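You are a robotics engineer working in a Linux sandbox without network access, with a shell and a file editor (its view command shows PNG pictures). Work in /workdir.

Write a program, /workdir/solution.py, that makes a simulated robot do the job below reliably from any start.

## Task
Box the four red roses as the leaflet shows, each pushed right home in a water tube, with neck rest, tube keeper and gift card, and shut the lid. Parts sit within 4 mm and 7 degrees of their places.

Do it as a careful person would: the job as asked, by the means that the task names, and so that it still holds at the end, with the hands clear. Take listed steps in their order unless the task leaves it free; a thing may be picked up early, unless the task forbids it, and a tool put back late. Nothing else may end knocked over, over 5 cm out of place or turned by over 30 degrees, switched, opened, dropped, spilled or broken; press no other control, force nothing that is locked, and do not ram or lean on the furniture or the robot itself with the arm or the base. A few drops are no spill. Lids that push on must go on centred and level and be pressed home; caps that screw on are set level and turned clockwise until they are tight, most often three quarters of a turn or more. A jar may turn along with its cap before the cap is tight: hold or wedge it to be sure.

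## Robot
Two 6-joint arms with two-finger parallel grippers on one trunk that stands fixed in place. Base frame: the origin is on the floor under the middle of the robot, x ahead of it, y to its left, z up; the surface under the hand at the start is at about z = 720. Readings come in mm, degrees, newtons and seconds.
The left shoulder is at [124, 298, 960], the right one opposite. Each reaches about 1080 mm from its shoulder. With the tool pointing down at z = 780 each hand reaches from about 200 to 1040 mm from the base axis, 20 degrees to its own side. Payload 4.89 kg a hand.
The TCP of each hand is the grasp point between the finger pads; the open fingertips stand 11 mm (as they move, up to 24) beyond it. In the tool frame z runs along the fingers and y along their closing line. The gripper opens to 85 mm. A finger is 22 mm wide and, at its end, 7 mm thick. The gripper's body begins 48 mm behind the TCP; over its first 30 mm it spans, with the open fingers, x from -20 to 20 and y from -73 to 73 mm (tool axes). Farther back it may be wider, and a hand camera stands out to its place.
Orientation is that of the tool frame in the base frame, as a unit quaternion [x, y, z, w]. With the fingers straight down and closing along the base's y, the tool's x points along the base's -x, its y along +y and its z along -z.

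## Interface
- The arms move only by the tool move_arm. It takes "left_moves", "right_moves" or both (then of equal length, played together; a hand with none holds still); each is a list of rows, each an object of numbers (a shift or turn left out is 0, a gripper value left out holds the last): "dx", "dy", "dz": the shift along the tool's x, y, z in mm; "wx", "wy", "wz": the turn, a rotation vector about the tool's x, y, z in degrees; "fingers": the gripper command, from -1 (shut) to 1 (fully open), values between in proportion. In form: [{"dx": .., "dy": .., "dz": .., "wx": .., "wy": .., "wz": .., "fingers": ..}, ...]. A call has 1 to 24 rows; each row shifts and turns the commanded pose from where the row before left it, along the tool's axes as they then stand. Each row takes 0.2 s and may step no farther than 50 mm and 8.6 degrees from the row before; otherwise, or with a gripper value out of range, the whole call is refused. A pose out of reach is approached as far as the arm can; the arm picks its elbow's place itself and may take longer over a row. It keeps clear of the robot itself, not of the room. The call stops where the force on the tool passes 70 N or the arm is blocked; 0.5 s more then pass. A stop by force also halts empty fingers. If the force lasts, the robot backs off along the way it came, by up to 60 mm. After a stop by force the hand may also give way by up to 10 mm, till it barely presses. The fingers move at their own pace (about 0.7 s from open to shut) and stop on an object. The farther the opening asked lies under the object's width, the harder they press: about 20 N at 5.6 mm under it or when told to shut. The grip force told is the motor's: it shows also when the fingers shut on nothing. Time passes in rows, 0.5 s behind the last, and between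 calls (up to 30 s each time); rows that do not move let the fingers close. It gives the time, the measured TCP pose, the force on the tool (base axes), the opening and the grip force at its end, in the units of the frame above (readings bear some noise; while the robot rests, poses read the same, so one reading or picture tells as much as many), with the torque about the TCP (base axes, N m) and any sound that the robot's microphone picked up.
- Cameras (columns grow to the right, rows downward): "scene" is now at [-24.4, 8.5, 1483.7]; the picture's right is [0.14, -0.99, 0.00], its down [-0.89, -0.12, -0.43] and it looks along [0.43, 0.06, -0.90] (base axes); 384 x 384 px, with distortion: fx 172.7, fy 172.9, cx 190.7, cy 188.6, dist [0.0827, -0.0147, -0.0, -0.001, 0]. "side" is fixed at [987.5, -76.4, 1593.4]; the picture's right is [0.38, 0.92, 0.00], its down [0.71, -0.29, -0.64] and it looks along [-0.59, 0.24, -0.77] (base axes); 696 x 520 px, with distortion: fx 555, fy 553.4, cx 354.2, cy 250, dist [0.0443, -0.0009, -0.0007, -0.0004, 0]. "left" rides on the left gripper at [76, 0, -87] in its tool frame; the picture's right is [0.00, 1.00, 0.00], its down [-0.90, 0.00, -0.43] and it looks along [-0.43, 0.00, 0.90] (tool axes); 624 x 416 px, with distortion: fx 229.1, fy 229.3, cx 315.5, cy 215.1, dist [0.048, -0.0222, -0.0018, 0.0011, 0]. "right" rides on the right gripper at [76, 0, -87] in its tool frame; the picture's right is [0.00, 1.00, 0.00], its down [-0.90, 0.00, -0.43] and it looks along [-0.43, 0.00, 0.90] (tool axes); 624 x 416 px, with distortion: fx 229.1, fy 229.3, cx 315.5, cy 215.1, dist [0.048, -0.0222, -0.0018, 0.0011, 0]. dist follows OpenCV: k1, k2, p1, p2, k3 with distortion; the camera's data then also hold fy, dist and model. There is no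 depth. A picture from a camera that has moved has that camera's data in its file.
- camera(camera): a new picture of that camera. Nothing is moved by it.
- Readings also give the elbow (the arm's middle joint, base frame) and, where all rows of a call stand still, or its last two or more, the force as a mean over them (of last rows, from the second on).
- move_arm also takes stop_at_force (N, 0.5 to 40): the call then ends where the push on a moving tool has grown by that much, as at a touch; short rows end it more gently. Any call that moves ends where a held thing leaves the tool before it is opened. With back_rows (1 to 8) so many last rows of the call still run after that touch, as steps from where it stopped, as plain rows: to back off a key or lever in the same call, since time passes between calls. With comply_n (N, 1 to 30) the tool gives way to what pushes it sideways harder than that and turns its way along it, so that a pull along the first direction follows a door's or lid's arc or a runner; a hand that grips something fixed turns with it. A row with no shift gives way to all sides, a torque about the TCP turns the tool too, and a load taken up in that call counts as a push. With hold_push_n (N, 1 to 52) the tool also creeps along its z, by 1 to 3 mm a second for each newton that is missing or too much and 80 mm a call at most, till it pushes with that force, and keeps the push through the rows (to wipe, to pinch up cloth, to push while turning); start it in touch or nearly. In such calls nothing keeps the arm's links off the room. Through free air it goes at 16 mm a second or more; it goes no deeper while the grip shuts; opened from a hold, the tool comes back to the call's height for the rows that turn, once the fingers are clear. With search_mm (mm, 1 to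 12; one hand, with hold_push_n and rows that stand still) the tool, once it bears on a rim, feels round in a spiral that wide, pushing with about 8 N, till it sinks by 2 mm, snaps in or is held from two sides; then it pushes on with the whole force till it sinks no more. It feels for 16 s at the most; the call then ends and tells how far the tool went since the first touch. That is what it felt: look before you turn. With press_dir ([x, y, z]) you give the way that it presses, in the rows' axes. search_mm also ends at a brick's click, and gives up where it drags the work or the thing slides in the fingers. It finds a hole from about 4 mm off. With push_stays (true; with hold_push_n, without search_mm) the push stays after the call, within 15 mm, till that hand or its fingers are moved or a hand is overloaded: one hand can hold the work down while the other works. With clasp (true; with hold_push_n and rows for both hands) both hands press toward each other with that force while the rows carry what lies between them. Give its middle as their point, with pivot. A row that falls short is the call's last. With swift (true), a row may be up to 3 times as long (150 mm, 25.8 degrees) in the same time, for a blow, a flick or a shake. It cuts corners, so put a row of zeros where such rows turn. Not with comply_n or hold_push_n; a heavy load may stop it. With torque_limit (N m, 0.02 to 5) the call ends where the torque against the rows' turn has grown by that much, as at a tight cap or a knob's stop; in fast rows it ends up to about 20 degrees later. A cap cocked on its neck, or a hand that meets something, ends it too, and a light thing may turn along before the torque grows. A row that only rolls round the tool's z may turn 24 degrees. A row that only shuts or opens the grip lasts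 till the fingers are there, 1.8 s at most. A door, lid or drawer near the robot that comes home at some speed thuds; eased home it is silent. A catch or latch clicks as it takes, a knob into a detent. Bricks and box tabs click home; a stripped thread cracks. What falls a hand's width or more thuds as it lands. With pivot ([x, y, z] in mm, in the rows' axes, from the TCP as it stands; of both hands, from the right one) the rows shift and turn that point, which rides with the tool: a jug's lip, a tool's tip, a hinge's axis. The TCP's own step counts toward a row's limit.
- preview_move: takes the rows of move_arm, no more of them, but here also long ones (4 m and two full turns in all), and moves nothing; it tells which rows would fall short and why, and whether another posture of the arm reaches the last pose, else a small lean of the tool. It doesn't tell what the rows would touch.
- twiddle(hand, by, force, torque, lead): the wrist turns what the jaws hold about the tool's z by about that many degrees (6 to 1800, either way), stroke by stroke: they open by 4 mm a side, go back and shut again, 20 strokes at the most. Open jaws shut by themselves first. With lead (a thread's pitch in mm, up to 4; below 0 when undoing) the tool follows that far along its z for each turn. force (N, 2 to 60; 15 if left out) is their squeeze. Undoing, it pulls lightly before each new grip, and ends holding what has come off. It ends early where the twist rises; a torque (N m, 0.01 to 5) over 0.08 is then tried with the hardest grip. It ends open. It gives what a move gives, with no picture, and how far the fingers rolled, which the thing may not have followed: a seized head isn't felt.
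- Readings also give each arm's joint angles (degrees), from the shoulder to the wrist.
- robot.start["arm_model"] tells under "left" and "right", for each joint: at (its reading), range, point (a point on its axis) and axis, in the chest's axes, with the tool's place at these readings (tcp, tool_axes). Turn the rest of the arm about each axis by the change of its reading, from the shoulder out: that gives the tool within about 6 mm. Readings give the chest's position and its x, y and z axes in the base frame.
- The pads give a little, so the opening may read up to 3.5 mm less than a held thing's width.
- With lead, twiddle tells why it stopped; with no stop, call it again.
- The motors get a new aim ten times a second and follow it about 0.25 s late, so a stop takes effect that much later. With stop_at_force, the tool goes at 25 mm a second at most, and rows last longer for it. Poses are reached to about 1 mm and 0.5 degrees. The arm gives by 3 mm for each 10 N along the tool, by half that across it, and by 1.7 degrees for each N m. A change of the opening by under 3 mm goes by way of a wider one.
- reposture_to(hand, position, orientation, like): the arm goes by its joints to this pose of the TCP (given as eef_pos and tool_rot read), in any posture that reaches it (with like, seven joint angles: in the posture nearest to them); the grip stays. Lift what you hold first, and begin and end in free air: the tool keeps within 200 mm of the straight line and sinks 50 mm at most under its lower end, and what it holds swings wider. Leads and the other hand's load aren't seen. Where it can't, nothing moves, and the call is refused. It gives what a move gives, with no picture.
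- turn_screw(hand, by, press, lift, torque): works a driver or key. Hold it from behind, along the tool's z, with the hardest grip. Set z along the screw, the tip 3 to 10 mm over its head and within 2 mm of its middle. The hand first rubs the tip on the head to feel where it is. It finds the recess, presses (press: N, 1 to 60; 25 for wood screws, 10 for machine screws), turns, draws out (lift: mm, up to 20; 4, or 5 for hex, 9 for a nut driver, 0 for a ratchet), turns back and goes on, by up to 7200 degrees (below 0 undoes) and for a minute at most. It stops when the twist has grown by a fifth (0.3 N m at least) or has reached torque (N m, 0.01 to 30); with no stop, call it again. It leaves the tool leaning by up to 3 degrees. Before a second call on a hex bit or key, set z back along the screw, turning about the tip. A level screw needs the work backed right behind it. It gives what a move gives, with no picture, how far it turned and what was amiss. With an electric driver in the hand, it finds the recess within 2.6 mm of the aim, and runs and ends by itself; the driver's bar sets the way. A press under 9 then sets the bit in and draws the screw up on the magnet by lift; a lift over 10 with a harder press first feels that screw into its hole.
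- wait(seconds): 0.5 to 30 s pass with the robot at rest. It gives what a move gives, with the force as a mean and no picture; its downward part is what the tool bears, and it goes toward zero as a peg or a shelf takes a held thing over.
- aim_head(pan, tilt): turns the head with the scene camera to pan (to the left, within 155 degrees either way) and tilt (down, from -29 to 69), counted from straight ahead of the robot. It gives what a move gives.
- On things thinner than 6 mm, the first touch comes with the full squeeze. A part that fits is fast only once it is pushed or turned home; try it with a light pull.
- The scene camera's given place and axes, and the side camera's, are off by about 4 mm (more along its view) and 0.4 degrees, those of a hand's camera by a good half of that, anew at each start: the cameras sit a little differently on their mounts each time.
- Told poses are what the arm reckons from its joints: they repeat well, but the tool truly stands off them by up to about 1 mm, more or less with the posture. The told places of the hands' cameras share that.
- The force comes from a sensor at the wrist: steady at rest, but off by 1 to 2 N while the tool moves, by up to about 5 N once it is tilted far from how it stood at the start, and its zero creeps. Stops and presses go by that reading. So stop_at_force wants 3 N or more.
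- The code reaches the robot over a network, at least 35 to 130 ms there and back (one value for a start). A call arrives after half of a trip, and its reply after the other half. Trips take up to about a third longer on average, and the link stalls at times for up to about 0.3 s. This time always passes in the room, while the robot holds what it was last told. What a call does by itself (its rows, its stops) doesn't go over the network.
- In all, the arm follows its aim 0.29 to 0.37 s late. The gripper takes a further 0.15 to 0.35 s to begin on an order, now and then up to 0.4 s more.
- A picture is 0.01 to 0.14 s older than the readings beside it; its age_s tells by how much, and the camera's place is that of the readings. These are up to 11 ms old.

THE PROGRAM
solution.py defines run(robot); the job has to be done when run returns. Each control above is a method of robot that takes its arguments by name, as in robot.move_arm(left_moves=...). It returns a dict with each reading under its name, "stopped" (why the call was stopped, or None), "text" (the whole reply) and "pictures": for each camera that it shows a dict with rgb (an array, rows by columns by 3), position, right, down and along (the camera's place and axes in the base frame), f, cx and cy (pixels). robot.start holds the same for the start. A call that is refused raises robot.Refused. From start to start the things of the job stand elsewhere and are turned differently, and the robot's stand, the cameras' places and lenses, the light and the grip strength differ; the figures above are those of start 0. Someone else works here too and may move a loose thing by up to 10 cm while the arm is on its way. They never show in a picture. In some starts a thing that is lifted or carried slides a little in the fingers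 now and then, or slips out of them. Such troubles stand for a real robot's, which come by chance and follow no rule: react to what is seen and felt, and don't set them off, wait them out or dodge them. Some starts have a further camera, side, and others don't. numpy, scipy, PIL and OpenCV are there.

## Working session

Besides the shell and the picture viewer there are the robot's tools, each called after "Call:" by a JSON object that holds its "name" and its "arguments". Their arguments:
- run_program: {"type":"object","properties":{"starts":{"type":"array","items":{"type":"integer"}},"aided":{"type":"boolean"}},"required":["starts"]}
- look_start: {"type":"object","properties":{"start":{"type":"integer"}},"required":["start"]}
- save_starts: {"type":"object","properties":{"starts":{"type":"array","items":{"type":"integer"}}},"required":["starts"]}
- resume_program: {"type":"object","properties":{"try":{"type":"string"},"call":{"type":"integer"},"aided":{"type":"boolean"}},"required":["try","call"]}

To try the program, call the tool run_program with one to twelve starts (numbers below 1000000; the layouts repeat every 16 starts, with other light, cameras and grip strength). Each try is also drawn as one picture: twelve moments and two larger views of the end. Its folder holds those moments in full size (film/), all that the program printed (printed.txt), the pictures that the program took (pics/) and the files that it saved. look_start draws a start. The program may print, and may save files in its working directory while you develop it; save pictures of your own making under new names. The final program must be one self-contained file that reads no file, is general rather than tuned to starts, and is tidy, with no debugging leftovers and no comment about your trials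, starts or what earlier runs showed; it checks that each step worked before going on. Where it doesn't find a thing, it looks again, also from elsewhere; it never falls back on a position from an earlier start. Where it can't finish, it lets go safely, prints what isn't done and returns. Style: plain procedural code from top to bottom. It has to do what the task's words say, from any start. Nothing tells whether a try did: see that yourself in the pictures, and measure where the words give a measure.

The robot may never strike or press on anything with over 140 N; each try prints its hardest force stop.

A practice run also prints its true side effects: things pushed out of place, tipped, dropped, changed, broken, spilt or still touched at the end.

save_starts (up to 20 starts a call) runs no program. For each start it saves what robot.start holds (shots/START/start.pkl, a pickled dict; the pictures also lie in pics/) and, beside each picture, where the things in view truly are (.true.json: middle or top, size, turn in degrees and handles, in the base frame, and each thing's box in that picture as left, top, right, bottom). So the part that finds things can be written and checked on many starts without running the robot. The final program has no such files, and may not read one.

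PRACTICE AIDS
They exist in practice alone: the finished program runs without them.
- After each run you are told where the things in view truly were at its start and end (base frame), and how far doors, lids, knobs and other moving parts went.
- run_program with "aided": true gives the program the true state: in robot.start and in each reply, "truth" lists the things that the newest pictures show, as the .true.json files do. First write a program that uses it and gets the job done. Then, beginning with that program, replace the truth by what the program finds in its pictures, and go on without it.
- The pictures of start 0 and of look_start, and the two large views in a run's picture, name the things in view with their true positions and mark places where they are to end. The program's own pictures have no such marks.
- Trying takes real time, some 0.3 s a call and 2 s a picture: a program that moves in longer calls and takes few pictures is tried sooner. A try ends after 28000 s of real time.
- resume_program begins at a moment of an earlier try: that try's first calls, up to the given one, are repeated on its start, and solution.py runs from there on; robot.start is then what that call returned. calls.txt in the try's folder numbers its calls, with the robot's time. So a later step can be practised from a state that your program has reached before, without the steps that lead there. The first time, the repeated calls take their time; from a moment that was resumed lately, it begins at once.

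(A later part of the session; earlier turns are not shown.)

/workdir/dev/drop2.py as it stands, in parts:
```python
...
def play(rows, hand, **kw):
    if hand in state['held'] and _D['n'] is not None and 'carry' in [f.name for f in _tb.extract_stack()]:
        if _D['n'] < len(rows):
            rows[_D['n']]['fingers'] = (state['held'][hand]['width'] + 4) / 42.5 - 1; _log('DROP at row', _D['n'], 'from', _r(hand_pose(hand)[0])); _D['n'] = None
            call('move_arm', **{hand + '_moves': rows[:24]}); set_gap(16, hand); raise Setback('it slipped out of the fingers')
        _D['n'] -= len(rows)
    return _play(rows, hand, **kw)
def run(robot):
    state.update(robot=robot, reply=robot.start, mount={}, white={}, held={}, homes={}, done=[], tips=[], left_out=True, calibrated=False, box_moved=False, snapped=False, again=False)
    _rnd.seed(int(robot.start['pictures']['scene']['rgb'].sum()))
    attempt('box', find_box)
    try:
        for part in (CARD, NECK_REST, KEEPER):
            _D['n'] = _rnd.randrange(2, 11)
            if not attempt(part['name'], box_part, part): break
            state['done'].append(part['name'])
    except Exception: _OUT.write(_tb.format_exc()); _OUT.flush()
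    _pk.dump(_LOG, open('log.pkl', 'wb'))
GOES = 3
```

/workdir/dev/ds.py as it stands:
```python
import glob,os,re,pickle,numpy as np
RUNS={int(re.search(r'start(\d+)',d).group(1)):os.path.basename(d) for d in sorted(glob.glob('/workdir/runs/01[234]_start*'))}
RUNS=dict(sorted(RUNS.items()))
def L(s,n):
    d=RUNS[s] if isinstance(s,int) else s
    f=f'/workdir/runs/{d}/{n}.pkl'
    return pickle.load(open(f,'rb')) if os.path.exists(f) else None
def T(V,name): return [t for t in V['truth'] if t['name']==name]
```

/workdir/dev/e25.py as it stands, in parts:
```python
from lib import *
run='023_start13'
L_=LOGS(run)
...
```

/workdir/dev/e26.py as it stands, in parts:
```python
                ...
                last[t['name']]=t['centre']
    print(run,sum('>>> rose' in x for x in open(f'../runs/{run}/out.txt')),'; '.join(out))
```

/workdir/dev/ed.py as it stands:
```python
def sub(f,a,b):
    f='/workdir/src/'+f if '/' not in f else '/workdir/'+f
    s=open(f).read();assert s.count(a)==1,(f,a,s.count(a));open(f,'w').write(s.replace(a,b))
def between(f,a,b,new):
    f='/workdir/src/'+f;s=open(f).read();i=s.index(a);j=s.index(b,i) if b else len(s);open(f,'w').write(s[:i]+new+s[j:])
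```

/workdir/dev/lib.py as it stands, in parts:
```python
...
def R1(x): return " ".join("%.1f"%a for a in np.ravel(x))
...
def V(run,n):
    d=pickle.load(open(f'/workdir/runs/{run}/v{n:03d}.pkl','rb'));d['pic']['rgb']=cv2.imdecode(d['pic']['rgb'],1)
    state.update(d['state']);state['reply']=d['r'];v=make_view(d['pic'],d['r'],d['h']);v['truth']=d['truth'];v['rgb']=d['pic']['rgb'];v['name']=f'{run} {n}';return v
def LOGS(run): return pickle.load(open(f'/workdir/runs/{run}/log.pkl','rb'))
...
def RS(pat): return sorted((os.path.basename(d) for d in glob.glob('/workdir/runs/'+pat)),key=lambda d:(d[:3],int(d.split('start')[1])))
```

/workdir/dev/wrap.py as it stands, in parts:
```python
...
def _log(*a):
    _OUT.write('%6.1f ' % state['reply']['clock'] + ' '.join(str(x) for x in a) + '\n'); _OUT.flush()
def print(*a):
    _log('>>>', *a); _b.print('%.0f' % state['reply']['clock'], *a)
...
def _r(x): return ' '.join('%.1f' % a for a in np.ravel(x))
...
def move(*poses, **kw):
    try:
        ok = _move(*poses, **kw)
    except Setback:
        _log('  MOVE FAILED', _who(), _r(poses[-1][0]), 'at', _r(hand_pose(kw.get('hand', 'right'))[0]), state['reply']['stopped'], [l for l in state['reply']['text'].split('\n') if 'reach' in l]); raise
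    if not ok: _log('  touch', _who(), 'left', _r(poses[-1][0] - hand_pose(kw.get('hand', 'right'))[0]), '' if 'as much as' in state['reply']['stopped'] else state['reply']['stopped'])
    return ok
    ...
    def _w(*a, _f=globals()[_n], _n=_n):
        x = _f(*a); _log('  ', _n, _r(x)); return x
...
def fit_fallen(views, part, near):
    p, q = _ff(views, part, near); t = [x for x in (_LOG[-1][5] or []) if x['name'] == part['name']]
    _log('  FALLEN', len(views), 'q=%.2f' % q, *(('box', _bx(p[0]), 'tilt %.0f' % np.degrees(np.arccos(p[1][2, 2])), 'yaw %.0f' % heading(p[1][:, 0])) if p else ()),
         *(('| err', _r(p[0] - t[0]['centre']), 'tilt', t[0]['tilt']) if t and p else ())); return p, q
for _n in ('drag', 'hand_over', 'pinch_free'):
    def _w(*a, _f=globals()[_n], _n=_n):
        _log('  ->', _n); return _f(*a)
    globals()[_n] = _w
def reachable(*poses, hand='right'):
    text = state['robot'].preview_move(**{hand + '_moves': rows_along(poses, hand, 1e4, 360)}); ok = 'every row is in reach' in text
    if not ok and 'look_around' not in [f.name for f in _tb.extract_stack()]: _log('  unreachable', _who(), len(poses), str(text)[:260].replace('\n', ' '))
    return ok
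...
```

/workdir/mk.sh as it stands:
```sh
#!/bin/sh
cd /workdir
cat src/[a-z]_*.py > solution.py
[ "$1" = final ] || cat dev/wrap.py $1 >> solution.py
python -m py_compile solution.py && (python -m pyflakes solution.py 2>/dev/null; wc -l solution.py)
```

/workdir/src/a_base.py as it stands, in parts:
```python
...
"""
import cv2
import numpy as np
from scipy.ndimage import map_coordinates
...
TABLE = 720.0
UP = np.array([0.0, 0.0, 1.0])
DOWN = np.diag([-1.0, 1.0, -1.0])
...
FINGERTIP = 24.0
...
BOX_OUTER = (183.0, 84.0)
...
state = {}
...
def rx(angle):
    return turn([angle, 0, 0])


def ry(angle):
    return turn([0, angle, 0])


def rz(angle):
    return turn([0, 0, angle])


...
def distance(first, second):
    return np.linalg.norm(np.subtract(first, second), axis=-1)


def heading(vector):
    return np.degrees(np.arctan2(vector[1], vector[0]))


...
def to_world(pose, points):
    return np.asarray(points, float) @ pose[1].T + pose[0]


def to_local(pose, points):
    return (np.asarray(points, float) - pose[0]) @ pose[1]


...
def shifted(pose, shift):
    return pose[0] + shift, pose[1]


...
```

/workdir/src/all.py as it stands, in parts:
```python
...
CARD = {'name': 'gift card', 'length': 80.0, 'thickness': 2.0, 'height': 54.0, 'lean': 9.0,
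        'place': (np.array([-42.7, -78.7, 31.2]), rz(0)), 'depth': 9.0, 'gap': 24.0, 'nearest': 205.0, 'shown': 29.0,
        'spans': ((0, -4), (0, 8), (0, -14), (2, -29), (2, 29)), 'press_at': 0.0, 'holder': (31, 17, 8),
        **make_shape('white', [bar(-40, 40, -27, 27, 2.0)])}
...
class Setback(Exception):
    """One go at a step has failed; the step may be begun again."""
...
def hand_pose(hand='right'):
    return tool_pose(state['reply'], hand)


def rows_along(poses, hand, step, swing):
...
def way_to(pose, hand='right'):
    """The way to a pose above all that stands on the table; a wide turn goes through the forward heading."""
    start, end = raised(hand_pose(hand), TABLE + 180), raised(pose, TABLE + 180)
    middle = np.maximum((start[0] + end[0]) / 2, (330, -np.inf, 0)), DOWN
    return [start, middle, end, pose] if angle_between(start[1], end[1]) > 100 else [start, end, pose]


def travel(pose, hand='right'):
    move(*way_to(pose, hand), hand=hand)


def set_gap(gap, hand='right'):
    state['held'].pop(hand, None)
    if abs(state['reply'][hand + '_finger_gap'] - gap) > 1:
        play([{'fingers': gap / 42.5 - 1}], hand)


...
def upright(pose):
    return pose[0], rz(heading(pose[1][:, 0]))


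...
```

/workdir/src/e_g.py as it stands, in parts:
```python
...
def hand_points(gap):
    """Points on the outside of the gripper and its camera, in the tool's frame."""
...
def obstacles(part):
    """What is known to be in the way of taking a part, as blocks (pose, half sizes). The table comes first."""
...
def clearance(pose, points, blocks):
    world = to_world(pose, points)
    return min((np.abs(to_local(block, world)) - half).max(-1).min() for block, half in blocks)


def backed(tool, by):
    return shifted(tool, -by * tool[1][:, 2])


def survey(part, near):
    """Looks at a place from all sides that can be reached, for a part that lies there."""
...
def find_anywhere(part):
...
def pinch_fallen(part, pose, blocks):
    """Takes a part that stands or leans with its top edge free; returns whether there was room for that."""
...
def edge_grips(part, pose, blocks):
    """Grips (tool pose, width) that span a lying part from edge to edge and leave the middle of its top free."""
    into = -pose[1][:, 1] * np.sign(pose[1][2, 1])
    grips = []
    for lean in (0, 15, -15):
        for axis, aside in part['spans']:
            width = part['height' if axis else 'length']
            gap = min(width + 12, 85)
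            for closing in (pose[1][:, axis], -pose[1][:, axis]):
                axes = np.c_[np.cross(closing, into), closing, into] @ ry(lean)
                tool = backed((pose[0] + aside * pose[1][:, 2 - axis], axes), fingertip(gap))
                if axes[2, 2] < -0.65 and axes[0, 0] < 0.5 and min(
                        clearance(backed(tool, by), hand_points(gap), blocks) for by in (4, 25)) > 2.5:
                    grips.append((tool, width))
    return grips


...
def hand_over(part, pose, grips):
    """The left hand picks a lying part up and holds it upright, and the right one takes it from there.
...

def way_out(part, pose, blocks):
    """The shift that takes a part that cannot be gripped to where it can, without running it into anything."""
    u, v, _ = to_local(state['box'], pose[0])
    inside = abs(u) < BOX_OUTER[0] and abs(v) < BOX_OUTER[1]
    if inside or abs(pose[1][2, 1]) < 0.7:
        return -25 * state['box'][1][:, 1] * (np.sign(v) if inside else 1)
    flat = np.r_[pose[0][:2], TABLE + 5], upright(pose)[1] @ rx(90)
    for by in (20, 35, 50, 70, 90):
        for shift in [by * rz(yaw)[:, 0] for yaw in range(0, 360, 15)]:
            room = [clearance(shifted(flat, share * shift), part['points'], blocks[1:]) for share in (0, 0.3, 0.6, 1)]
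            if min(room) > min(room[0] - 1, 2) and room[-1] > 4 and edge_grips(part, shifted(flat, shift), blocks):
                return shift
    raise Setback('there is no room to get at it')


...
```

```bash
cd /workdir/dev && grep -A22 '===== lid' ../runs/024_start23/out.txt | cut -c1-150; cat > e27.py <<'E'
from lib import *
for run in RS('024_*'):
    Lg=LOGS(run);s=run
    for l in Lg:
        if 'shut_lid' in l[2] and l[0]=='move_arm' and l[5]:
            c=[t for t in l[5] if t['name']=='rose box lid']
            s+=' %s'%([v for k,v in c[0].items() if k not in('name','centre','box','size')][:1] if c and run.endswith('x') else (c[0]['centre'][2] if c else '-'))
    print(s)
print(c[0])
E
python e27.py
```

```text
 533.5 ===== lid
 537.5 LOOK 53 shut_lid/inspect call 379
 537.5   fit shut_lid/inspect/box_stays/fit_box q=0.90 d -0.0 -0.1 0.0 a 0.1 @ 460.1 59.1 720.0
 537.5   fit shut_lid/tube_offset q=0.87 d -0.8 0.6 0.0 a 0.4 @ 511.1 224.6 750.5
 537.5    tube_offset -0.8 0.8
 537.5   fit shut_lid/tube_offset q=0.89 d -0.8 -0.6 0.0 a 0.0 @ 475.9 224.5 750.5
 537.5    tube_offset -0.8 -0.6
 537.5   fit shut_lid/tube_offset q=0.88 d -0.2 -0.8 0.0 a 0.4 @ 441.7 223.8 750.5
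 537.5    tube_offset -0.2 -0.7
 537.5   fit shut_lid/tube_offset q=0.81 d -0.4 0.4 0.0 a 0.6 @ 408.9 223.8 750.5
 537.5    tube_offset -0.4 0.1
 548.6 LOOK 54 shut_lid call 384
 548.6   fit shut_lid/box_stays/fit_box q=0.66 d 0.0 -1.1 0.0 a 0.0 @ 459.0 59.1 720.0
 576.8    heard: thud shut_lid/move/move/play
 576.8   touch shut_lid left 0.2 -0.1 -0.9 
 581.0 LOOK 55 shut_lid call 395
 581.0   fit shut_lid q=0.86 d -1.0 0.0 0.6 a 0.0 @ 367.6 59.8 786.1
 583.1 >>> The roses are boxed and the lid is shut.
024_start19 863.0 863.0 863.0 863.0 863.0 863.0 863.0 867.0 862.0 811.0 808.0 792.0 786.0 786.0
024_start20 863.0 863.0 863.0 863.0 863.0 863.0 863.0 867.0 862.0 811.0 808.0 791.0 786.0 786.0
024_start21 863.0 863.0 863.0 863.0 863.0 863.0 863.0 867.0 862.0 811.0 808.0 792.0 786.0 786.0
024_start23 863.0 863.0 863.0 863.0 863.0 863.0 863.0 867.0 862.0 812.0 809.0 793.0 786.0 786.0
024_start24 863.0 863.0 863.0 863.0 863.0 863.0 863.0 867.0 862.0 811.0 808.0 792.0 786.0 786.0
024_start25 863.0 863.0 863.0 863.0 863.0 863.0 863.0 867.0 862.0 811.0 808.0 793.0 786.0 786.0
024_start26 863.0 863.0 863.0 863.0 863.0 863.0 863.0 867.0 862.0 811.0 808.0 792.0 786.0 786.0
024_start27 863.0 863.0 863.0 863.0 863.0 863.0 863.0 867.0 862.0 811.0 808.0 792.0 786.0 786.0
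024_start28 863.0 863.0 863.0 863.0 863.0 863.0 863.0 867.0 862.0 811.0 808.0 792.0 786.0 786.0
024_start29 863.0 863.0 863.0 863.0 863.0 863.0 863.0 867.0 862.0 811.0 808.0 793.0 786.0 786.0
024_start30 863.0 863.0 863.0 863.0 863.0 863.0 863.0 867.0 862.0 811.0 808.0 792.0 786.0 786.0
024_start31 863.0 863.0 863.0 863.0 863.0 863.0 863.0 867.0 862.0 811.0 808.0 792.0 786.0 786.0
{'name': 'rose box lid', 'centre': [513.0, 27.0, 786.0], 'handles': [[422.0, 29.0, 786.0]], 'moves': 'turns', 'axis': [0.02, 1.0, 0.0], 'pivot': [598.0, 25.0, 784.0], 'now': -0.0, 'shut_open': [0.0, 112.0]}
```

```bash
cd /workdir/dev && cat > p2.py <<'E'
from ed import *
between('e_g.py',"def way_out(part, pose, blocks):",None,'''def ways_out(part, pose, blocks):
    """Yields (point, shift): where to set the fingertips, and how to move them, to free a part that is hemmed in.

    A leaning part is tipped by its top edge. A lying one is pushed by its edge, or drawn along by its face."""
    u, v, _ = to_local(state['box'], pose[0])
    inside = abs(u) < BOX_OUTER[0] and abs(v) < BOX_OUTER[1]
    lying = abs(pose[1][2, 1]) > 0.7
    face = to_world(pose, (0, 0, part['press_at'] if lying else part['height'] / 2 * np.sign(pose[1][2, 2])))
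    if inside or not lying:
        for by in (25, 40):
            yield face, -by * state['box'][1][:, 1] * (np.sign(v) if inside else 1)
        return
    flat = np.r_[pose[0][:2], TABLE + 5], upright(pose)[1] @ rx(90)
    for by in (25, 45, 70, 100):
        for x, _, z in [ry(angle + 90 * k)[:, 0] for angle in (0, 15, 75, 30, 60, 45) for k in range(4)]:
            way = flat[1] @ (x, 0, z)
            room = [clearance(shifted(flat, share * by * way), part['points'], blocks[1:]) for share in (0, 0.3, 0.6, 1)]
            if min(room) > min(room[0] - 1, 2) and room[-1] > 4 and edge_grips(part, shifted(flat, by * way), blocks):
                behind = 12 + 6 * abs(2 * x * z) + 0.5 / max(abs(x) / part['length'], abs(z) / part['height'])
                yield flat[0] - behind * way - 5 * UP, (by + 5) * way
                if way @ pose[1][:, 1] * np.sign(pose[1][2, 1]) < 0.05:
                    yield face, by * way


def shoves(part, pose, blocks):
    """Yields (tool pose, shift) for those ways out that the shut hand has room for."""
    for point, shift in ways_out(part, pose, blocks):
        ahead = rz(heading(shift))
        for lean, yaw in [(lean, yaw) for lean in (0, 15, 25, 35) for yaw in (0, 180, 90, -90)]:
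            axes = ahead @ ry(lean) @ rz(yaw) @ DOWN
            tool = backed((point + ahead @ ry(lean) @ (8 * (lean > 0), 0, 0), axes), FINGERTIP)
            way = [shifted(tool, 6 * UP + share * shift) for share in (0, 0.5, 1)]
            if (axes[0, 0] < 0.5 and min(clearance(on_way, hand_points(0), blocks) for on_way in way) > 1
                    and reachable(*way_to(shifted(tool, 40 * UP)), *way)):
                yield tool, shift
                break


def shove(tool, shift):
    set_gap(0)
    travel(shifted(tool, 40 * UP))
    move(shifted(tool, -10 * UP), step=3, touch=3)
    play(rows_along([shifted(hand_pose(), shift)], 'right', 4, 8), 'right', hold_push_n=4, press_dir=list(-UP @ tool[1]))
    move(shifted(hand_pose(), 60 * UP), step=15)


def take_fallen(part):
    """Takes a part however it lies. Returns False, and leaves it, if it stands in its holder."""
    pose, in_vain = find_anywhere(part), state['again'] - 1
    for _ in range(5):
        if pose[1][2, 2] > 0.96 and abs(pose[0][2] - TABLE - 6.5 - part['height'] / 2) < 3:
            return False
        blocks = obstacles(part)
        grips = edge_grips(part, pose, blocks)
        first = (state['again'] - 1) % max(len(grips), 1)
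        if pinch_fallen(part, pose, blocks) or (grips and hand_over(part, pose, grips[first:] + grips[:first])):
            return True
        choices = list(islice(shoves(part, pose, blocks), in_vain + 1))
        if not choices:
            raise Setback('there is no room to get at it')
        tool, shift = choices[in_vain % len(choices)]
        shove(tool, shift)
        before = pose[0]
        pose, agreement = survey(part, before + shift)
        if agreement < 0.55:
            pose = find_anywhere(part)
        in_vain = (in_vain + 1) * int(distance(pose[0], before) < 10)
    raise Setback('it cannot be gripped as it lies')
''')
sub('a_base.py',"import cv2\n","from itertools import islice\n\nimport cv2\n")
sub('e_g.py',"for lean in (0, 15, -15):","for lean in (0, 15, -15, 27, -27):")
sub('dev/wrap.py',"for _n in ('drag', 'hand_over', 'pinch_free'):\n    def _w(*a, _f=globals()[_n], _n=_n):\n        _log('  ->', _n); return _f(*a)",
 "for _n in ('shove', 'hand_over', 'pinch_free'):\n    def _w(*a, _f=globals()[_n], _n=_n):\n        _log('  ->', _n, *((_r(a[0][0]), 'z', _r(a[0][1][:, 2] * 10), 'by', _r(a[1])) if _n == 'shove' else ())); return _f(*a)")
sub('dev/drop2.py',"_rnd.randrange(2, 11)","_rnd.randrange(4, 11)")
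E
python p2.py && cat > e28.py <<'E'
from lib import *
import time
class Rb:
    def preview_move(s,**k): return 'every row is in reach'
run='023_start13'
vs=[V(run,n) for n in (18,19,20,21)];state['robot']=Rb()
pose,q=fit_fallen(vs,CARD,np.array([290,-132,730.]))
blocks=obstacles(CARD);t=time.time()
print(len(edge_grips(CARD,pose,blocks)),time.time()-t)
for tool,shift in islice(shoves(CARD,pose,blocks),5): print(R1(tool[0]),R1(tool[1][:,2]*10),R1(shift),time.time()-t)
E
python e28.py
```

```text
1 0.4114654064178467
301.5 -194.8 744.0 0.0 0.0 -10.0 -5.8 29.4 -0.0 0.8441047668457031
308.0 -170.8 741.1 1.1 -2.3 -9.7 -22.1 44.9 -0.0 1.3403263092041016
301.5 -194.8 744.0 0.0 0.0 -10.0 -9.7 49.1 -0.0 1.7529785633087158
289.3 -132.6 755.6 0.0 0.0 -10.0 -46.1 52.7 -0.0 2.357738733291626
308.0 -170.8 741.1 1.1 -2.3 -9.7 -33.1 67.3 -0.0 2.8333187103271484
```

```bash
cd /workdir && sed -i 's/^GOES = 3/GOES = 4/' dev/drop2.py && ./mk.sh dev/drop2.py
```

```text
1647 solution.py
```

Call:
{"name": "run_program", "arguments": {"starts": [1,2,3,4,5,7,9,13], "aided": true}}

```text
start 1: the program ran to its end; ended at 269 s after 235 calls; force stops 0; side effects: none; picture: runs/025_start1/film.png
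truly, at the start (base frame, mm): long rose box middle [374.0, -19.0, 752.0], turned -91.0 degrees; neck rest middle [205.0, 29.0, 745.0], turned -78.0 degrees; tube keeper middle [240.0, 37.0, 753.0], turned -78.0 degrees; gift card middle [225.0, -107.0, 753.0], turned -112.0 degrees; water tube middle [257.0, 213.0, 766.0], turned -85.0 degrees; water tube middle [303.0, 217.0, 766.0], turned -85.0 degrees; water tube middle [349.0, 221.0, 766.0], turned -85.0 degrees; water tube middle [395.0, 225.0, 766.0], turned -85.0 degrees; long red rose middle [332.0, -264.0, 733.0], turned 0.0 degrees; short red rose middle [297.0, -307.0, 734.0], turned 0.0 degrees; long red rose middle [332.0, -350.0, 733.0], turned 0.0 degrees; short red rose middle [297.0, -393.0, 734.0], turned 0.0 degrees; rose box lid middle [491.0, -21.0, 863.0], turned to 112.0 degrees (shut 0.0, open 112.0); rose box leaflet middle [627.0, -139.0, 853.0], turned -88.0 degrees; tube rack middle [326.0, 219.0, 738.0], turned -85.0 degrees; satin reel middle [818.0, 115.0, 733.0], turned -180.0 degrees
truly, at the end (base frame, mm): long rose box middle [374.0, -19.0, 752.0], turned -91.0 degrees; neck rest middle [205.0, 29.0, 745.0], turned -78.0 degrees; tube keeper middle [239.0, 37.0, 753.0], turned -78.0 degrees; gift card middle [267.0, -32.0, 746.0], turned -98.0 degrees; water tube middle [257.0, 213.0, 766.0], turned -85.0 degrees; water tube middle [303.0, 217.0, 766.0], turned -85.0 degrees; water tube middle [349.0, 221.0, 766.0], turned -85.0 degrees; water tube middle [395.0, 225.0, 766.0], turned -85.0 degrees; long red rose middle [332.0, -264.0, 733.0], turned 0.0 degrees; short red rose middle [297.0, -307.0, 734.0], turned 0.0 degrees; long red rose middle [332.0, -350.0, 733.0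], turned 0.0 degrees; short red rose middle [297.0, -393.0, 734.0], turned 0.0 degrees; rose box lid middle [373.0, -19.0, 786.0], turned to -0.0 degrees (shut 0.0, open 112.0); slotted block middle [223.0, 33.0, 729.0], turned -78.0 degrees; card holder middle [228.0, -108.0, 728.0], turned -112.0 degrees; tube rack middle [326.0, 219.0, 738.0], turned -85.0 degrees
truly, parts that move: rose box lid turns from 0 (shut) to 112 (open) degrees: 112 at the start, -0 to 112 on the way, -0 at the end
57 gift card: it slipped out of the fingers.
127 gift card: it is not in sight.
249 gift card: it is not in sight.
267 gift card: the arm could not get there.

start 2: the program ran to its end; ended at 527 s after 327 calls; force stops 0; side effects: none; picture: runs/025_start2/film.png
truly, at the start (base frame, mm): long rose box middle [528.0, 11.0, 752.0], turned -88.0 degrees; neck rest middle [324.0, 166.0, 745.0], turned -101.0 degrees; tube keeper middle [359.0, 159.0, 753.0], turned -101.0 degrees; gift card middle [318.0, -49.0, 753.0], turned -96.0 degrees; water tube middle [443.0, 270.0, 766.0], turned -98.0 degrees; water tube middle [488.0, 264.0, 766.0], turned -98.0 degrees; water tube middle [534.0, 257.0, 766.0], turned -98.0 degrees; water tube middle [580.0, 251.0, 766.0], turned -98.0 degrees; long red rose middle [482.0, -214.0, 733.0], turned 0.0 degrees; short red rose middle [447.0, -257.0, 734.0], turned 0.0 degrees; long red rose middle [482.0, -300.0, 733.0], turned 0.0 degrees; short red rose middle [446.0, -343.0, 734.0], turned 0.0 degrees; tube rack middle [511.0, 260.0, 738.0], turned -98.0 degrees; rose box lid middle [646.0, 15.0, 863.0], turned to 112.0 degrees (shut 0.0, open 112.0); rose box leaflet middle [793.0, -121.0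, 853.0], turned -92.0 degrees; slotted block middle [341.0, 163.0, 729.0], turned -101.0 degrees
truly, at the end (base frame, mm): long rose box middle [528.0, 11.0, 752.0], turned -88.0 degrees; neck rest middle [415.0, 93.0, 723.0], turned -85.0 degrees; tube keeper middle [359.0, 159.0, 753.0], turned -101.0 degrees; gift card middle [448.0, 51.0, 751.0], turned -89.0 degrees; water tube middle [443.0, 270.0, 766.0], turned -98.0 degrees; water tube middle [488.0, 264.0, 766.0], turned -98.0 degrees; water tube middle [534.0, 257.0, 766.0], turned -98.0 degrees; water tube middle [580.0, 251.0, 766.0], turned -98.0 degrees; long red rose middle [482.0, -214.0, 733.0], turned 0.0 degrees; short red rose middle [447.0, -257.0, 734.0], turned 0.0 degrees; long red rose middle [482.0, -300.0, 733.0], turned 0.0 degrees; short red rose middle [446.0, -343.0, 734.0], turned 0.0 degrees; slotted block middle [341.0, 163.0, 729.0], turned -101.0 degrees; card holder middle [320.0, -50.0, 728.0], turned -97.0 degrees; tube rack middle [511.0, 260.0, 738.0], turned -98.0 degrees; rose box lid middle [646.0, 15.0, 863.0], turned to 112.0 degrees (shut 0.0, open 112.0)
truly, parts that move: rose box lid turns from 0 (shut) to 112 (open) degrees: 112 at the start, 112 to 112 on the way, 112 at the end
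57 gift card: it slipped out of the fingers.
204 gift card: it does not go into its pocket.
389 neck rest: it slipped out of the fingers.
419 neck rest: there is no room to get at it.
465 neck rest: there is no room to get at it.
510 neck rest: there is no room to get at it.

start 3: the program ran to its end; ended at 285 s after 230 calls; force stops 0; side effects: none; picture: runs/025_start3/film.png
truly, at the start (base frame, mm): long rose box middle [394.0, 71.0, 752.0], turned -89.0 degrees; neck rest middle [220.0, 155.0, 745.0], turned -81.0 degrees; tube keeper middle [256.0, 161.0, 753.0], turned -81.0 degrees; gift card middle [258.0, -34.0, 753.0], turned -102.0 degrees; water tube middle [349.0, 307.0, 766.0], turned -85.0 degrees; water tube middle [395.0, 312.0, 766.0], turned -85.0 degrees; water tube middle [441.0, 316.0, 766.0], turned -85.0 degrees; water tube middle [486.0, 320.0, 766.0], turned -85.0 degrees; long red rose middle [382.0, -164.0, 733.0], turned 0.0 degrees; short red rose middle [347.0, -207.0, 734.0], turned 0.0 degrees; long red rose middle [382.0, -250.0, 733.0], turned 0.0 degrees; short red rose middle [347.0, -293.0, 734.0], turned 0.0 degrees; rose box lid middle [512.0, 72.0, 863.0], turned to 112.0 degrees (shut 0.0, open 112.0); rose box leaflet middle [715.0, 11.0, 853.0], turned -89.0 degrees; satin reel middle [880.0, 305.0, 733.0], turned 180.0 degrees; satin reel middle [868.0, 215.0, 733.0], turned 180.0 degrees
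truly, at the end (base frame, mm): long rose box middle [394.0, 71.0, 752.0], turned -89.0 degrees; neck rest middle [220.0, 155.0, 745.0], turned -81.0 degrees; tube keeper middle [256.0, 161.0, 753.0], turned -81.0 degrees; gift card middle [265.0, 41.0, 721.0], turned -96.0 degrees; water tube middle [349.0, 307.0, 766.0], turned -85.0 degrees; water tube middle [395.0, 312.0, 766.0], turned -85.0 degrees; water tube middle [441.0, 316.0, 766.0], turned -85.0 degrees; water tube middle [486.0, 320.0, 766.0], turned -85.0 degrees; long red rose middle [382.0, -164.0, 733.0], turned 0.0 degrees; short red rose middle [347.0, -207.0, 734.0], turned 0.0 degrees; long red rose middle [382.0, -250.0, 733.0], turned 0.0 degrees; short red rose middle [347.0, -293.0, 734.0], turned 0.0 degrees; card holder middle [261.0, -35.0, 728.0], turned -102.0 degrees; rose box lid middle [393.0, 71.0, 786.0], turned to -0.0 degrees (shut 0.0, open 112.0); slotted block middle [238.0, 158.0, 729.0], turned -81.0 degrees; tube rack middle [418.0, 314.0, 738.0], turned -85.0 degrees
truly, parts that move: rose box lid turns from 0 (shut) to 112 (open) degrees: 112 at the start, -0 to 112 on the way, -0 at the end
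57 gift card: it slipped out of the fingers.
184 gift card: there is no room to get at it.
232 gift card: there is no room to get at it.
272 gift card: there is no room to get at it.

start 4: the program ran to its end; ended at 177 s after 121 calls; force stops 1, the hardest at 71 N; side effects: none; picture: runs/025_start4/film.png
truly, at the start (base frame, mm): long rose box middle [516.0, -84.0, 752.0], turned -93.0 degrees; neck rest middle [337.0, 3.0, 745.0], turned -94.0 degrees; tube keeper middle [373.0, 0.0, 753.0], turned -94.0 degrees; gift card middle [326.0, -205.0, 753.0], turned -85.0 degrees; water tube middle [287.0, 156.0, 766.0], turned -85.0 degrees; water tube middle [333.0, 160.0, 766.0], turned -85.0 degrees; water tube middle [379.0, 165.0, 766.0], turned -85.0 degrees; water tube middle [425.0, 169.0, 766.0], turned -85.0 degrees; long red rose middle [432.0, -314.0, 733.0], turned 0.0 degrees; short red rose middle [397.0, -357.0, 734.0], turned 0.0 degrees; long red rose middle [432.0, -400.0, 733.0], turned 0.0 degrees; short red rose middle [397.0, -443.0, 734.0], turned 0.0 degrees; rose box lid middle [634.0, -90.0, 863.0], turned to 112.0 degrees (shut 0.0, open 112.0); rose box leaflet middle [732.0, -185.0, 853.0], turned -90.0 degrees; satin reel middle [918.0, 65.0, 733.0], turned -180.0 degrees; satin reel middle [918.0, -25.0, 733.0], turned -180.0 degrees
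truly, at the end (base frame, mm): long rose box middle [516.0, -84.0, 752.0], turned -93.0 degrees; neck rest middle [337.0, 3.0, 745.0], turned -94.0 degrees; tube keeper middle [373.0, -1.0, 753.0], turned -94.0 degrees; gift card middle [383.0, 106.0, 721.0], turned 4.0 degrees; water tube middle [287.0, 156.0, 766.0], turned -85.0 degrees; water tube middle [333.0, 160.0, 766.0], turned -85.0 degrees; water tube middle [379.0, 165.0, 766.0], turned -85.0 degrees; water tube middle [425.0, 169.0, 766.0], turned -85.0 degrees; long red rose middle [432.0, -314.0, 733.0], turned 0.0 degrees; short red rose middle [397.0, -357.0, 734.0], turned 0.0 degrees; long red rose middle [432.0, -400.0, 733.0], turned 0.0 degrees; short red rose middle [397.0, -443.0, 734.0], turned 0.0 degrees; tube rack middle [356.0, 163.0, 738.0], turned -85.0 degrees; rose box lid middle [634.0, -90.0, 863.0], turned to 112.0 degrees (shut 0.0, open 112.0); slotted block middle [355.0, 1.0, 729.0], turned -94.0 degrees
truly, parts that move: rose box lid turns from 0 (shut) to 112 (open) degrees: 112 at the start, 112 to 112 on the way, 112 at the end
57 gift card: it slipped out of the fingers.
163 gift card: the fingers met something.
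167 The left hand could not be cleared: the arm could not get there.
172 gift card: the arm could not get there.
175 gift card: the arm could not get there.

start 5: the program ran to its end; ended at 635 s after 407 calls; force stops 0; side effects: none; picture: runs/025_start5/film.png
truly, at the start (base frame, mm): long rose box middle [401.0, 111.0, 752.0], turned -90.0 degrees; neck rest middle [235.0, 224.0, 745.0], turned -87.0 degrees; tube keeper middle [271.0, 225.0, 753.0], turned -87.0 degrees; gift card middle [241.0, -31.0, 753.0], turned -97.0 degrees; water tube middle [328.0, 352.0, 766.0], turned -88.0 degrees; water tube middle [374.0, 354.0, 766.0], turned -88.0 degrees; water tube middle [420.0, 355.0, 766.0], turned -88.0 degrees; water tube middle [466.0, 357.0, 766.0], turned -88.0 degrees; long red rose middle [382.0, -114.0, 733.0], turned 0.0 degrees; short red rose middle [347.0, -157.0, 734.0], turned 0.0 degrees; long red rose middle [382.0, -200.0, 733.0], turned 0.0 degrees; short red rose middle [347.0, -243.0, 734.0], turned 0.0 degrees; rose box leaflet middle [616.0, 180.0, 853.0], turned -91.0 degrees; rose box lid middle [518.0, 112.0, 863.0], turned to 112.0 degrees (shut 0.0, open 112.0); tube rack middle [397.0, 355.0, 738.0], turned -88.0 degrees; satin reel middle [880.0, 355.0, 733.0], turned 180.0 degrees
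truly, at the end (base frame, mm): long rose box middle [406.0, 111.0, 752.0], turned -89.0 degrees; neck rest middle [363.0, 105.0, 727.0], turned -103.0 degrees; tube keeper middle [271.0, 225.0, 753.0], turned -87.0 degrees; gift card middle [329.0, 152.0, 751.0], turned -89.0 degrees; water tube middle [328.0, 352.0, 766.0], turned -88.0 degrees; water tube middle [374.0, 354.0, 766.0], turned -88.0 degrees; water tube middle [420.0, 355.0, 766.0], turned -88.0 degrees; water tube middle [466.0, 357.0, 766.0], turned -88.0 degrees; long red rose middle [382.0, -114.0, 733.0], turned 0.0 degrees; short red rose middle [347.0, -157.0, 734.0], turned 0.0 degrees; long red rose middle [382.0, -200.0, 733.0], turned 0.0 degrees; short red rose middle [347.0, -243.0, 734.0], turned 0.0 degrees; rose box lid middle [523.0, 113.0, 863.0], turned to 112.0 degrees (shut 0.0, open 112.0); rose box leaflet middle [616.0, 180.0, 853.0], turned -91.0 degrees; slotted block middle [253.0, 224.0, 729.0], turned -87.0 degrees; tube rack middle [397.0, 355.0, 738.0], turned -88.0 degrees
truly, parts that move: rose box lid turns from 0 (shut) to 112 (open) degrees: 112 at the start, 112 to 112 on the way, 112 at the end
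54 gift card: it slipped out of the fingers.
252 gift card: there is no room to get at it.
410 neck rest: it slipped out of the fingers.
480 neck rest: the fingers did not close on it.
556 neck rest: the fingers did not close on it.
632 neck rest: the fingers did not close on it.

start 7: the program ran to its end; ended at 298 s after 181 calls; force stops 0; side effects: none; picture: runs/025_start7/film.png
truly, at the start (base frame, mm): long rose box middle [461.0, 58.0, 752.0], turned -90.0 degrees; neck rest middle [273.0, 115.0, 745.0], turned -95.0 degrees; tube keeper middle [308.0, 112.0, 753.0], turned -95.0 degrees; gift card middle [303.0, -31.0, 753.0], turned -105.0 degrees; water tube middle [361.0, 304.0, 766.0], turned -85.0 degrees; water tube middle [407.0, 307.0, 766.0], turned -85.0 degrees; water tube middle [453.0, 311.0, 766.0], turned -85.0 degrees; water tube middle [499.0, 314.0, 766.0], turned -85.0 degrees; long red rose middle [382.0, -164.0, 733.0], turned 0.0 degrees; short red rose middle [347.0, -207.0, 734.0], turned 0.0 degrees; long red rose middle [382.0, -250.0, 733.0], turned 0.0 degrees; short red rose middle [347.0, -293.0, 734.0], turned 0.0 degrees; satin reel middle [880.0, 305.0, 733.0], turned 180.0 degrees; rose box lid middle [578.0, 59.0, 863.0], turned to 112.0 degrees (shut 0.0, open 112.0); satin reel middle [868.0, 215.0, 733.0], turned 180.0 degrees; rose box leaflet middle [706.0, 70.0, 853.0], turned -86.0 degrees
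truly, at the end (base frame, mm): long rose box middle [461.0, 58.0, 752.0], turned -90.0 degrees; neck rest middle [345.0, 85.0, 723.0], turned -95.0 degrees; tube keeper middle [308.0, 112.0, 753.0], turned -95.0 degrees; gift card middle [383.0, 101.0, 751.0], turned -89.0 degrees; water tube middle [361.0, 304.0, 766.0], turned -85.0 degrees; water tube middle [407.0, 307.0, 766.0], turned -85.0 degrees; water tube middle [453.0, 311.0, 766.0], turned -85.0 degrees; water tube middle [499.0, 314.0, 766.0], turned -85.0 degrees; long red rose middle [382.0, -164.0, 733.0], turned 0.0 degrees; short red rose middle [347.0, -207.0, 734.0], turned 0.0 degrees; long red rose middle [382.0, -250.0, 733.0], turned 0.0 degrees; short red rose middle [347.0, -293.0, 734.0], turned 0.0 degrees; slotted block middle [290.0, 114.0, 729.0], turned -95.0 degrees; card holder middle [306.0, -31.0, 728.0], turned -104.0 degrees; rose box lid middle [578.0, 59.0, 863.0], turned to 112.0 degrees (shut 0.0, open 112.0); tube rack middle [430.0, 309.0, 738.0], turned -85.0 degrees
truly, parts that move: rose box lid turns from 0 (shut) to 112 (open) degrees: 112 at the start, 112 to 112 on the way, 112 at the end
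109 neck rest: it slipped out of the fingers.
189 neck rest: there is no room to get at it.
238 neck rest: there is no room to get at it.
282 neck rest: there is no room to get at it.

start 9: the program ran to its end; ended at 646 s after 366 calls; force stops 0; side effects: rb rack on the floor; rb tube on the floor; rb tube on the floor; rb tube on the floor; picture: runs/025_start9/film.png
truly, at the start (base frame, mm): long rose box middle [446.0, 21.0, 752.0], turned -94.0 degrees; neck rest middle [252.0, 192.0, 745.0], turned -91.0 degrees; tube keeper middle [288.0, 192.0, 753.0], turned -91.0 degrees; gift card middle [246.0, -77.0, 753.0], turned -108.0 degrees; water tube middle [351.0, 257.0, 766.0], turned -85.0 degrees; water tube middle [397.0, 261.0, 766.0], turned -85.0 degrees; water tube middle [443.0, 265.0, 766.0], turned -85.0 degrees; water tube middle [528.0, 250.0, 758.0], turned -158.0 degrees; long red rose middle [382.0, -214.0, 733.0], turned 0.0 degrees; short red rose middle [347.0, -257.0, 734.0], turned 0.0 degrees; long red rose middle [382.0, -300.0, 733.0], turned 0.0 degrees; short red rose middle [346.0, -343.0, 734.0], turned 0.0 degrees; rose box lid middle [563.0, 12.0, 863.0], turned to 112.0 degrees (shut 0.0, open 112.0); tube rack middle [420.0, 263.0, 738.0], turned -85.0 degrees; rose box leaflet middle [697.0, -58.0, 853.0], turned -87.0 degrees; slotted block middle [270.0, 192.0, 729.0], turned -91.0 degrees
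truly, at the end (base frame, mm): long rose box middle [446.0, 21.0, 752.0], turned -94.0 degrees; neck rest middle [332.0, 228.0, 723.0], turned -86.0 degrees; tube keeper middle [288.0, 192.0, 753.0], turned -91.0 degrees; gift card middle [373.0, 70.0, 751.0], turned -95.0 degrees; water tube middle [158.0, 547.0, 9.0], turned 32.0 degrees; water tube middle [466.0, 613.0, 9.0], turned 74.0 degrees; water tube middle [482.0, 728.0, 9.0], turned 139.0 degrees; water tube middle [528.0, 250.0, 758.0], turned -158.0 degrees; long red rose middle [382.0, -214.0, 733.0], turned 0.0 degrees; short red rose middle [347.0, -257.0, 734.0], turned 0.0 degrees; long red rose middle [382.0, -300.0, 733.0], turned 0.0 degrees; short red rose middle [346.0, -343.0, 734.0], turned 0.0 degrees; slotted block middle [270.0, 192.0, 729.0], turned -91.0 degrees; rose box lid middle [563.0, 12.0, 863.0], turned to 112.0 degrees (shut 0.0, open 112.0); card holder middle [248.0, -77.0, 728.0], turned -108.0 degrees
truly, parts that move: rose box lid turns from 0 (shut) to 112 (open) degrees: 112 at the start, 112 to 112 on the way, 112 at the end
53 gift card: it slipped out of the fingers.
207 neck rest: it slipped out of the fingers.
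358 neck rest: the fingers met something.
431 neck rest: the fingers met something.
643 neck rest: the fingers did not close on it.

start 13: the program ran to its end; ended at 386 s after 256 calls; force stops 0; side effects: none; picture: runs/025_start13/film.png
truly, at the start (base frame, mm): long rose box middle [421.0, -31.0, 752.0], turned -87.0 degrees; neck rest middle [251.0, 66.0, 745.0], turned -93.0 degrees; tube keeper middle [287.0, 64.0, 753.0], turned -93.0 degrees; gift card middle [246.0, -168.0, 753.0], turned -112.0 degrees; water tube middle [372.0, 229.0, 766.0], turned -95.0 degrees; water tube middle [418.0, 225.0, 766.0], turned -95.0 degrees; water tube middle [464.0, 221.0, 766.0], turned -95.0 degrees; water tube middle [510.0, 217.0, 766.0], turned -95.0 degrees; long red rose middle [332.0, -264.0, 733.0], turned 0.0 degrees; short red rose middle [297.0, -307.0, 734.0], turned 0.0 degrees; long red rose middle [332.0, -350.0, 733.0], turned 0.0 degrees; short red rose middle [297.0, -393.0, 734.0], turned 0.0 degrees; rose box lid middle [538.0, -24.0, 863.0], turned to 112.0 degrees (shut 0.0, open 112.0); tube rack middle [441.0, 223.0, 738.0], turned -95.0 degrees; rose box leaflet middle [652.0, -132.0, 853.0], turned -86.0 degrees; slotted block middle [269.0, 65.0, 729.0], turned -93.0 degrees
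truly, at the end (base frame, mm): long rose box middle [421.0, -31.0, 752.0], turned -87.0 degrees; neck rest middle [322.0, 31.0, 739.0], turned -90.0 degrees; tube keeper middle [287.0, 64.0, 753.0], turned -93.0 degrees; gift card middle [339.0, 7.0, 751.0], turned -87.0 degrees; water tube middle [372.0, 229.0, 766.0], turned -95.0 degrees; water tube middle [418.0, 225.0, 766.0], turned -95.0 degrees; water tube middle [464.0, 221.0, 766.0], turned -95.0 degrees; water tube middle [510.0, 217.0, 766.0], turned -95.0 degrees; long red rose middle [332.0, -264.0, 733.0], turned 0.0 degrees; short red rose middle [297.0, -307.0, 734.0], turned 0.0 degrees; long red rose middle [332.0, -350.0, 733.0], turned 0.0 degrees; short red rose middle [297.0, -393.0, 734.0], turned 0.0 degrees; slotted block middle [269.0, 65.0, 729.0], turned -93.0 degrees; rose box lid middle [538.0, -24.0, 863.0], turned to 112.0 degrees (shut 0.0, open 112.0); tube rack middle [441.0, 223.0, 738.0], turned -95.0 degrees; card holder middle [248.0, -168.0, 728.0], turned -111.0 degrees
truly, parts that move: rose box lid turns from 0 (shut) to 112 (open) degrees: 112 at the start, 112 to 112 on the way, 112 at the end
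57 gift card: it slipped out of the fingers.
223 neck rest: it slipped out of the fingers.
260 neck rest: there is no room to get at it.
311 neck rest: there is no room to get at it.
368 neck rest: there is no room to get at it.
```

```bash
cd /workdir/dev && cat > ev.py <<'E'
from lib import *
import sys
for run in RS(sys.argv[1]):
    print('#',run);Lg=LOGS(run);last={};ev=[]
    for i,l in enumerate(Lg):
        for t in l[5] or []:
            if t['name'] in ('long rose box','tube rack','card holder','slotted block','rose box leaflet','rose box lid'):
                if t['name'] in last and distance(last[t['name']],t['centre'])>6: ev.append((l[1],'  !! %s call %d %s %s hand %s'%(t['name'],i+1,l[2][-50:],R1(np.subtract(t['centre'],last[t['name']])),R1(l[3][0]))))
                last[t['name']]=t['centre']
    for x in open(f'../runs/{run}/out.txt'):
        if any(k in x for k in ('>>>','->','FALLEN','FAILED','DROP','heard','Error','====')) or ('touch' in x and 'take_fallen' in x):
            if 'q=0.00' not in x: ev.append((float(x[:6]) if x[5:6].isdigit() else 1e4,x[7:].rstrip().replace('take_fallen/','')[:170]))
    for t,e in sorted(ev,key=lambda e:e[0]): print('%.0f'%t,e)
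E
python ev.py '025_start[1349]'
```

```text
# 025_start1
0 ===== box
27 ===== gift card
54 DROP at row 1 from 237.3 -108.6 880.5
56    heard: thud pocket_card/move/move/play
57   MOVE FAILED pocket_card 299.4 24.8 880.0 at 299.8 25.5 880.1 None []
57 >>> gift card: it slipped out of the fingers.
90   !! rose box leaflet call 62 ke_fallen/find_anywhere/survey/move/move/play/play 50.0 4.0 0.0 hand 615.4 -256.1 875.8
94   !! rose box lid call 65 ke_fallen/find_anywhere/survey/move/move/play/play -118.0 2.0 -77.0 hand 436.5 -252.0 890.3
94    heard: thud find_anywhere/survey/move/move/play/play
127 >>> gift card: it is not in sight.
249 >>> gift card: it is not in sight.
267   MOVE FAILED seat/back_away 299.7 24.7 872.9 at 300.8 24.7 820.7 stopped in row 3 (right hand): the held thing left the tool; the commanded pose is now the measured one 
267 >>> gift card: the arm could not get there.
# 025_start3
0 ===== box
27 ===== gift card
54 DROP at row 1 from 270.0 -34.4 880.7
56    heard: thud pocket_card/move/move/play
57   MOVE FAILED pocket_card 318.7 112.9 880.0 at 318.4 113.5 878.8 None []
57 >>> gift card: it slipped out of the fingers.
116   !! rose box leaflet call 80 ke_fallen/find_anywhere/survey/move/move/play/play 10.0 -1.0 0.0 hand 653.0 -178.7 875.7
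119   !! rose box lid call 83 ke_fallen/find_anywhere/survey/move/move/play/play -119.0 -1.0 -77.0 hand 474.5 -181.5 891.6
119    heard: thud find_anywhere/survey/move/move/play/play
152   FALLEN 3 q=0.71 box 34.0 -94.9 26.8 tilt 11 yaw -95 | err -0.6 0.1 -0.2 tilt 12
152   -> shove 291.8 35.9 794.4 z 2.6 0.0 -9.7 by -25.0 -0.2 -0.0
167   touch shove left 0.5 0.2 -9.6
184   FALLEN 3 q=0.96 box 28.8 -129.8 1.2 tilt 89 yaw -96 | err 0.5 -0.1 0.2 tilt 90
184 >>> gift card: there is no room to get at it.
232   FALLEN 3 q=0.96 box 30.4 -129.9 1.5 tilt 89 yaw -97 | err 0.8 0.1 0.5 tilt 90
232 >>> gift card: there is no room to get at it.
272   FALLEN 4 q=0.88 box 30.0 -130.1 1.6 tilt 89 yaw -97 | err 0.5 0.4 0.6 tilt 90
272 >>> gift card: there is no room to get at it.
# 025_start4
0 ===== box
27 ===== gift card
53 DROP at row 4 from 339.0 -204.8 880.4
57   MOVE FAILED pocket_card 443.8 -37.1 880.0 at 443.8 -36.0 878.9 None []
57 >>> gift card: it slipped out of the fingers.
90   FALLEN 4 q=0.32 box -102.4 -327.8 42.3 tilt 124 yaw -89 | err -211.1 81.8 31.3 tilt 68
110   FALLEN 3 q=0.72 box -31.2 -111.8 11.2 tilt 67 yaw -95 | err 0.8 -0.7 0.2 tilt 68
110   -> hand_over
154   -> pinch_free
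162   touch hand_over/pinch_free left 0.8 0.8 -28.9
163 >>> gift card: the fingers met something.
167   MOVE FAILED let_go/put_back 410.0 -47.6 749.1 at 398.8 93.4 1054.8 stopped in row 9 (right hand): the force on the tool passed its limit at 71 N (the readings are from 
167 >>> The left hand could not be cleared: the arm could not get there.
168    heard: thud clear_hands/set_gap/play/play
172   MOVE FAILED clear_hands 398.1 92.9 1100.0 at 412.6 102.8 1096.0 None []
172 >>> gift card: the arm could not get there.
175   MOVE FAILED clear_hands 412.5 102.9 1100.0 at 412.7 102.8 1096.6 None ['left hand out of reach, approached as far as the arm can: row 1 (row 1: the arm would meet the o
175 >>> gift card: the arm could not get there.
# 025_start9
0 ===== box
28 ===== gift card
49 DROP at row 1 from 246.3 -77.4 819.7
53   MOVE FAILED take_part 256.3 -77.4 880.0 at 256.4 -78.2 879.7 None []
53 >>> gift card: it slipped out of the fingers.
86   FALLEN 4 q=1.00 box 119.9 -149.5 10.8 tilt 110 yaw -107 | err -0.5 -0.6 0.8 tilt 109
86   -> hand_over
136   -> pinch_free
181 ===== neck rest
204 DROP at row 3 from 261.5 192.7 880.0
207   MOVE FAILED slot_plate 424.4 10.4 880.0 at 424.8 10.7 879.7 None []
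207 >>> neck rest: it slipped out of the fingers.
235   FALLEN 3 q=0.94 box -66.4 -110.3 5.1 tilt 102 yaw -95 | err 0.1 -0.9 2.1 tilt 90
235   -> shove 331.4 3.5 744.0 z 0.0 0.0 -10.0 by 7.1 74.7 -0.0
266   touch shove left -0.5 0.3 -10.1
271   !! tube rack call 149 take_fallen/shove/play/play 0.0 10.0 0.0 hand 338.2 77.0 744.5
285   FALLEN 3 q=0.95 box -133.8 -110.0 5.8 tilt 104 yaw -95 | err -0.4 -0.8 2.8 tilt 90
285   -> shove 337.5 70.6 744.0 z 0.0 0.0 -10.0 by 2.6 29.9 -0.0
308   touch shove left 0.2 -0.3 -10.1
310   !! tube rack call 165 take_fallen/shove/play/play 2.0 14.0 0.0 hand 339.6 99.5 744.3
325   FALLEN 3 q=0.94 box -156.9 -110.4 5.1 tilt 102 yaw -95 | err 0.0 -0.7 2.1 tilt 90
325   -> hand_over
354   touch hand_over left -5.7 0.2 -24.0
355   !! tube rack call 183 take_fallen/hand_over/settle/play/play -23.0 2.0 0.0 hand 431.5 -399.1 1121.7
358   touch hand_over left -4.1 0.5 -20.7
358 >>> neck rest: the fingers met something.
396   FALLEN 3 q=0.95 box -154.9 -111.7 5.6 tilt 103 yaw -94 | err -0.5 -0.6 2.6 tilt 90
396   -> hand_over
425   touch hand_over left -5.8 0.3 -23.8
427   !! tube rack call 217 take_fallen/hand_over/settle/play/play -24.0 1.0 0.0 hand 432.5 -398.8 1122.6
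431   touch hand_over left -4.6 0.3 -20.6
431 >>> neck rest: the fingers met something.
470   FALLEN 3 q=0.96 box -152.9 -113.1 4.9 tilt 102 yaw -92 | err 0.0 -0.5 1.9 tilt 90
470   -> shove 340.1 181.7 749.7 z 0.0 0.0 -10.0 by -5.4 24.4 0.0
495   touch shove left 0.2 -0.5 -19.1
513   FALLEN 3 q=0.92 box -153.0 -113.2 5.2 tilt 102 yaw -92 | err -0.1 -0.4 2.2 tilt 90
513   -> shove 340.0 181.8 750.0 z 0.0 0.0 -10.0 by -11.6 22.2 0.0
537   touch shove left 0.3 -0.6 -10.2
556   FALLEN 4 q=0.85 box -156.1 -114.7 4.2 tilt 101 yaw -93 | err -0.3 -1.1 1.2 tilt 90
556   -> shove 338.0 93.0 744.0 z 0.0 0.0 -10.0 by 2.5 49.9 -0.0
586   touch shove left -0.5 0.1 -10.3
590   !! tube rack call 286 take_fallen/shove/play/play 5.0 93.0 -271.0 hand 340.6 141.7 744.4
591    heard: thud, thud, thud, thud shove/move/move/play/play
603   FALLEN 3 q=0.97 box -198.8 -117.7 5.0 tilt 102 yaw -92 | err 0.0 -1.3 2.0 tilt 90
603   -> hand_over
635   touch hand_over left -1.8 0.3 -9.4
643 >>> neck rest: the fingers did not close on it.
```

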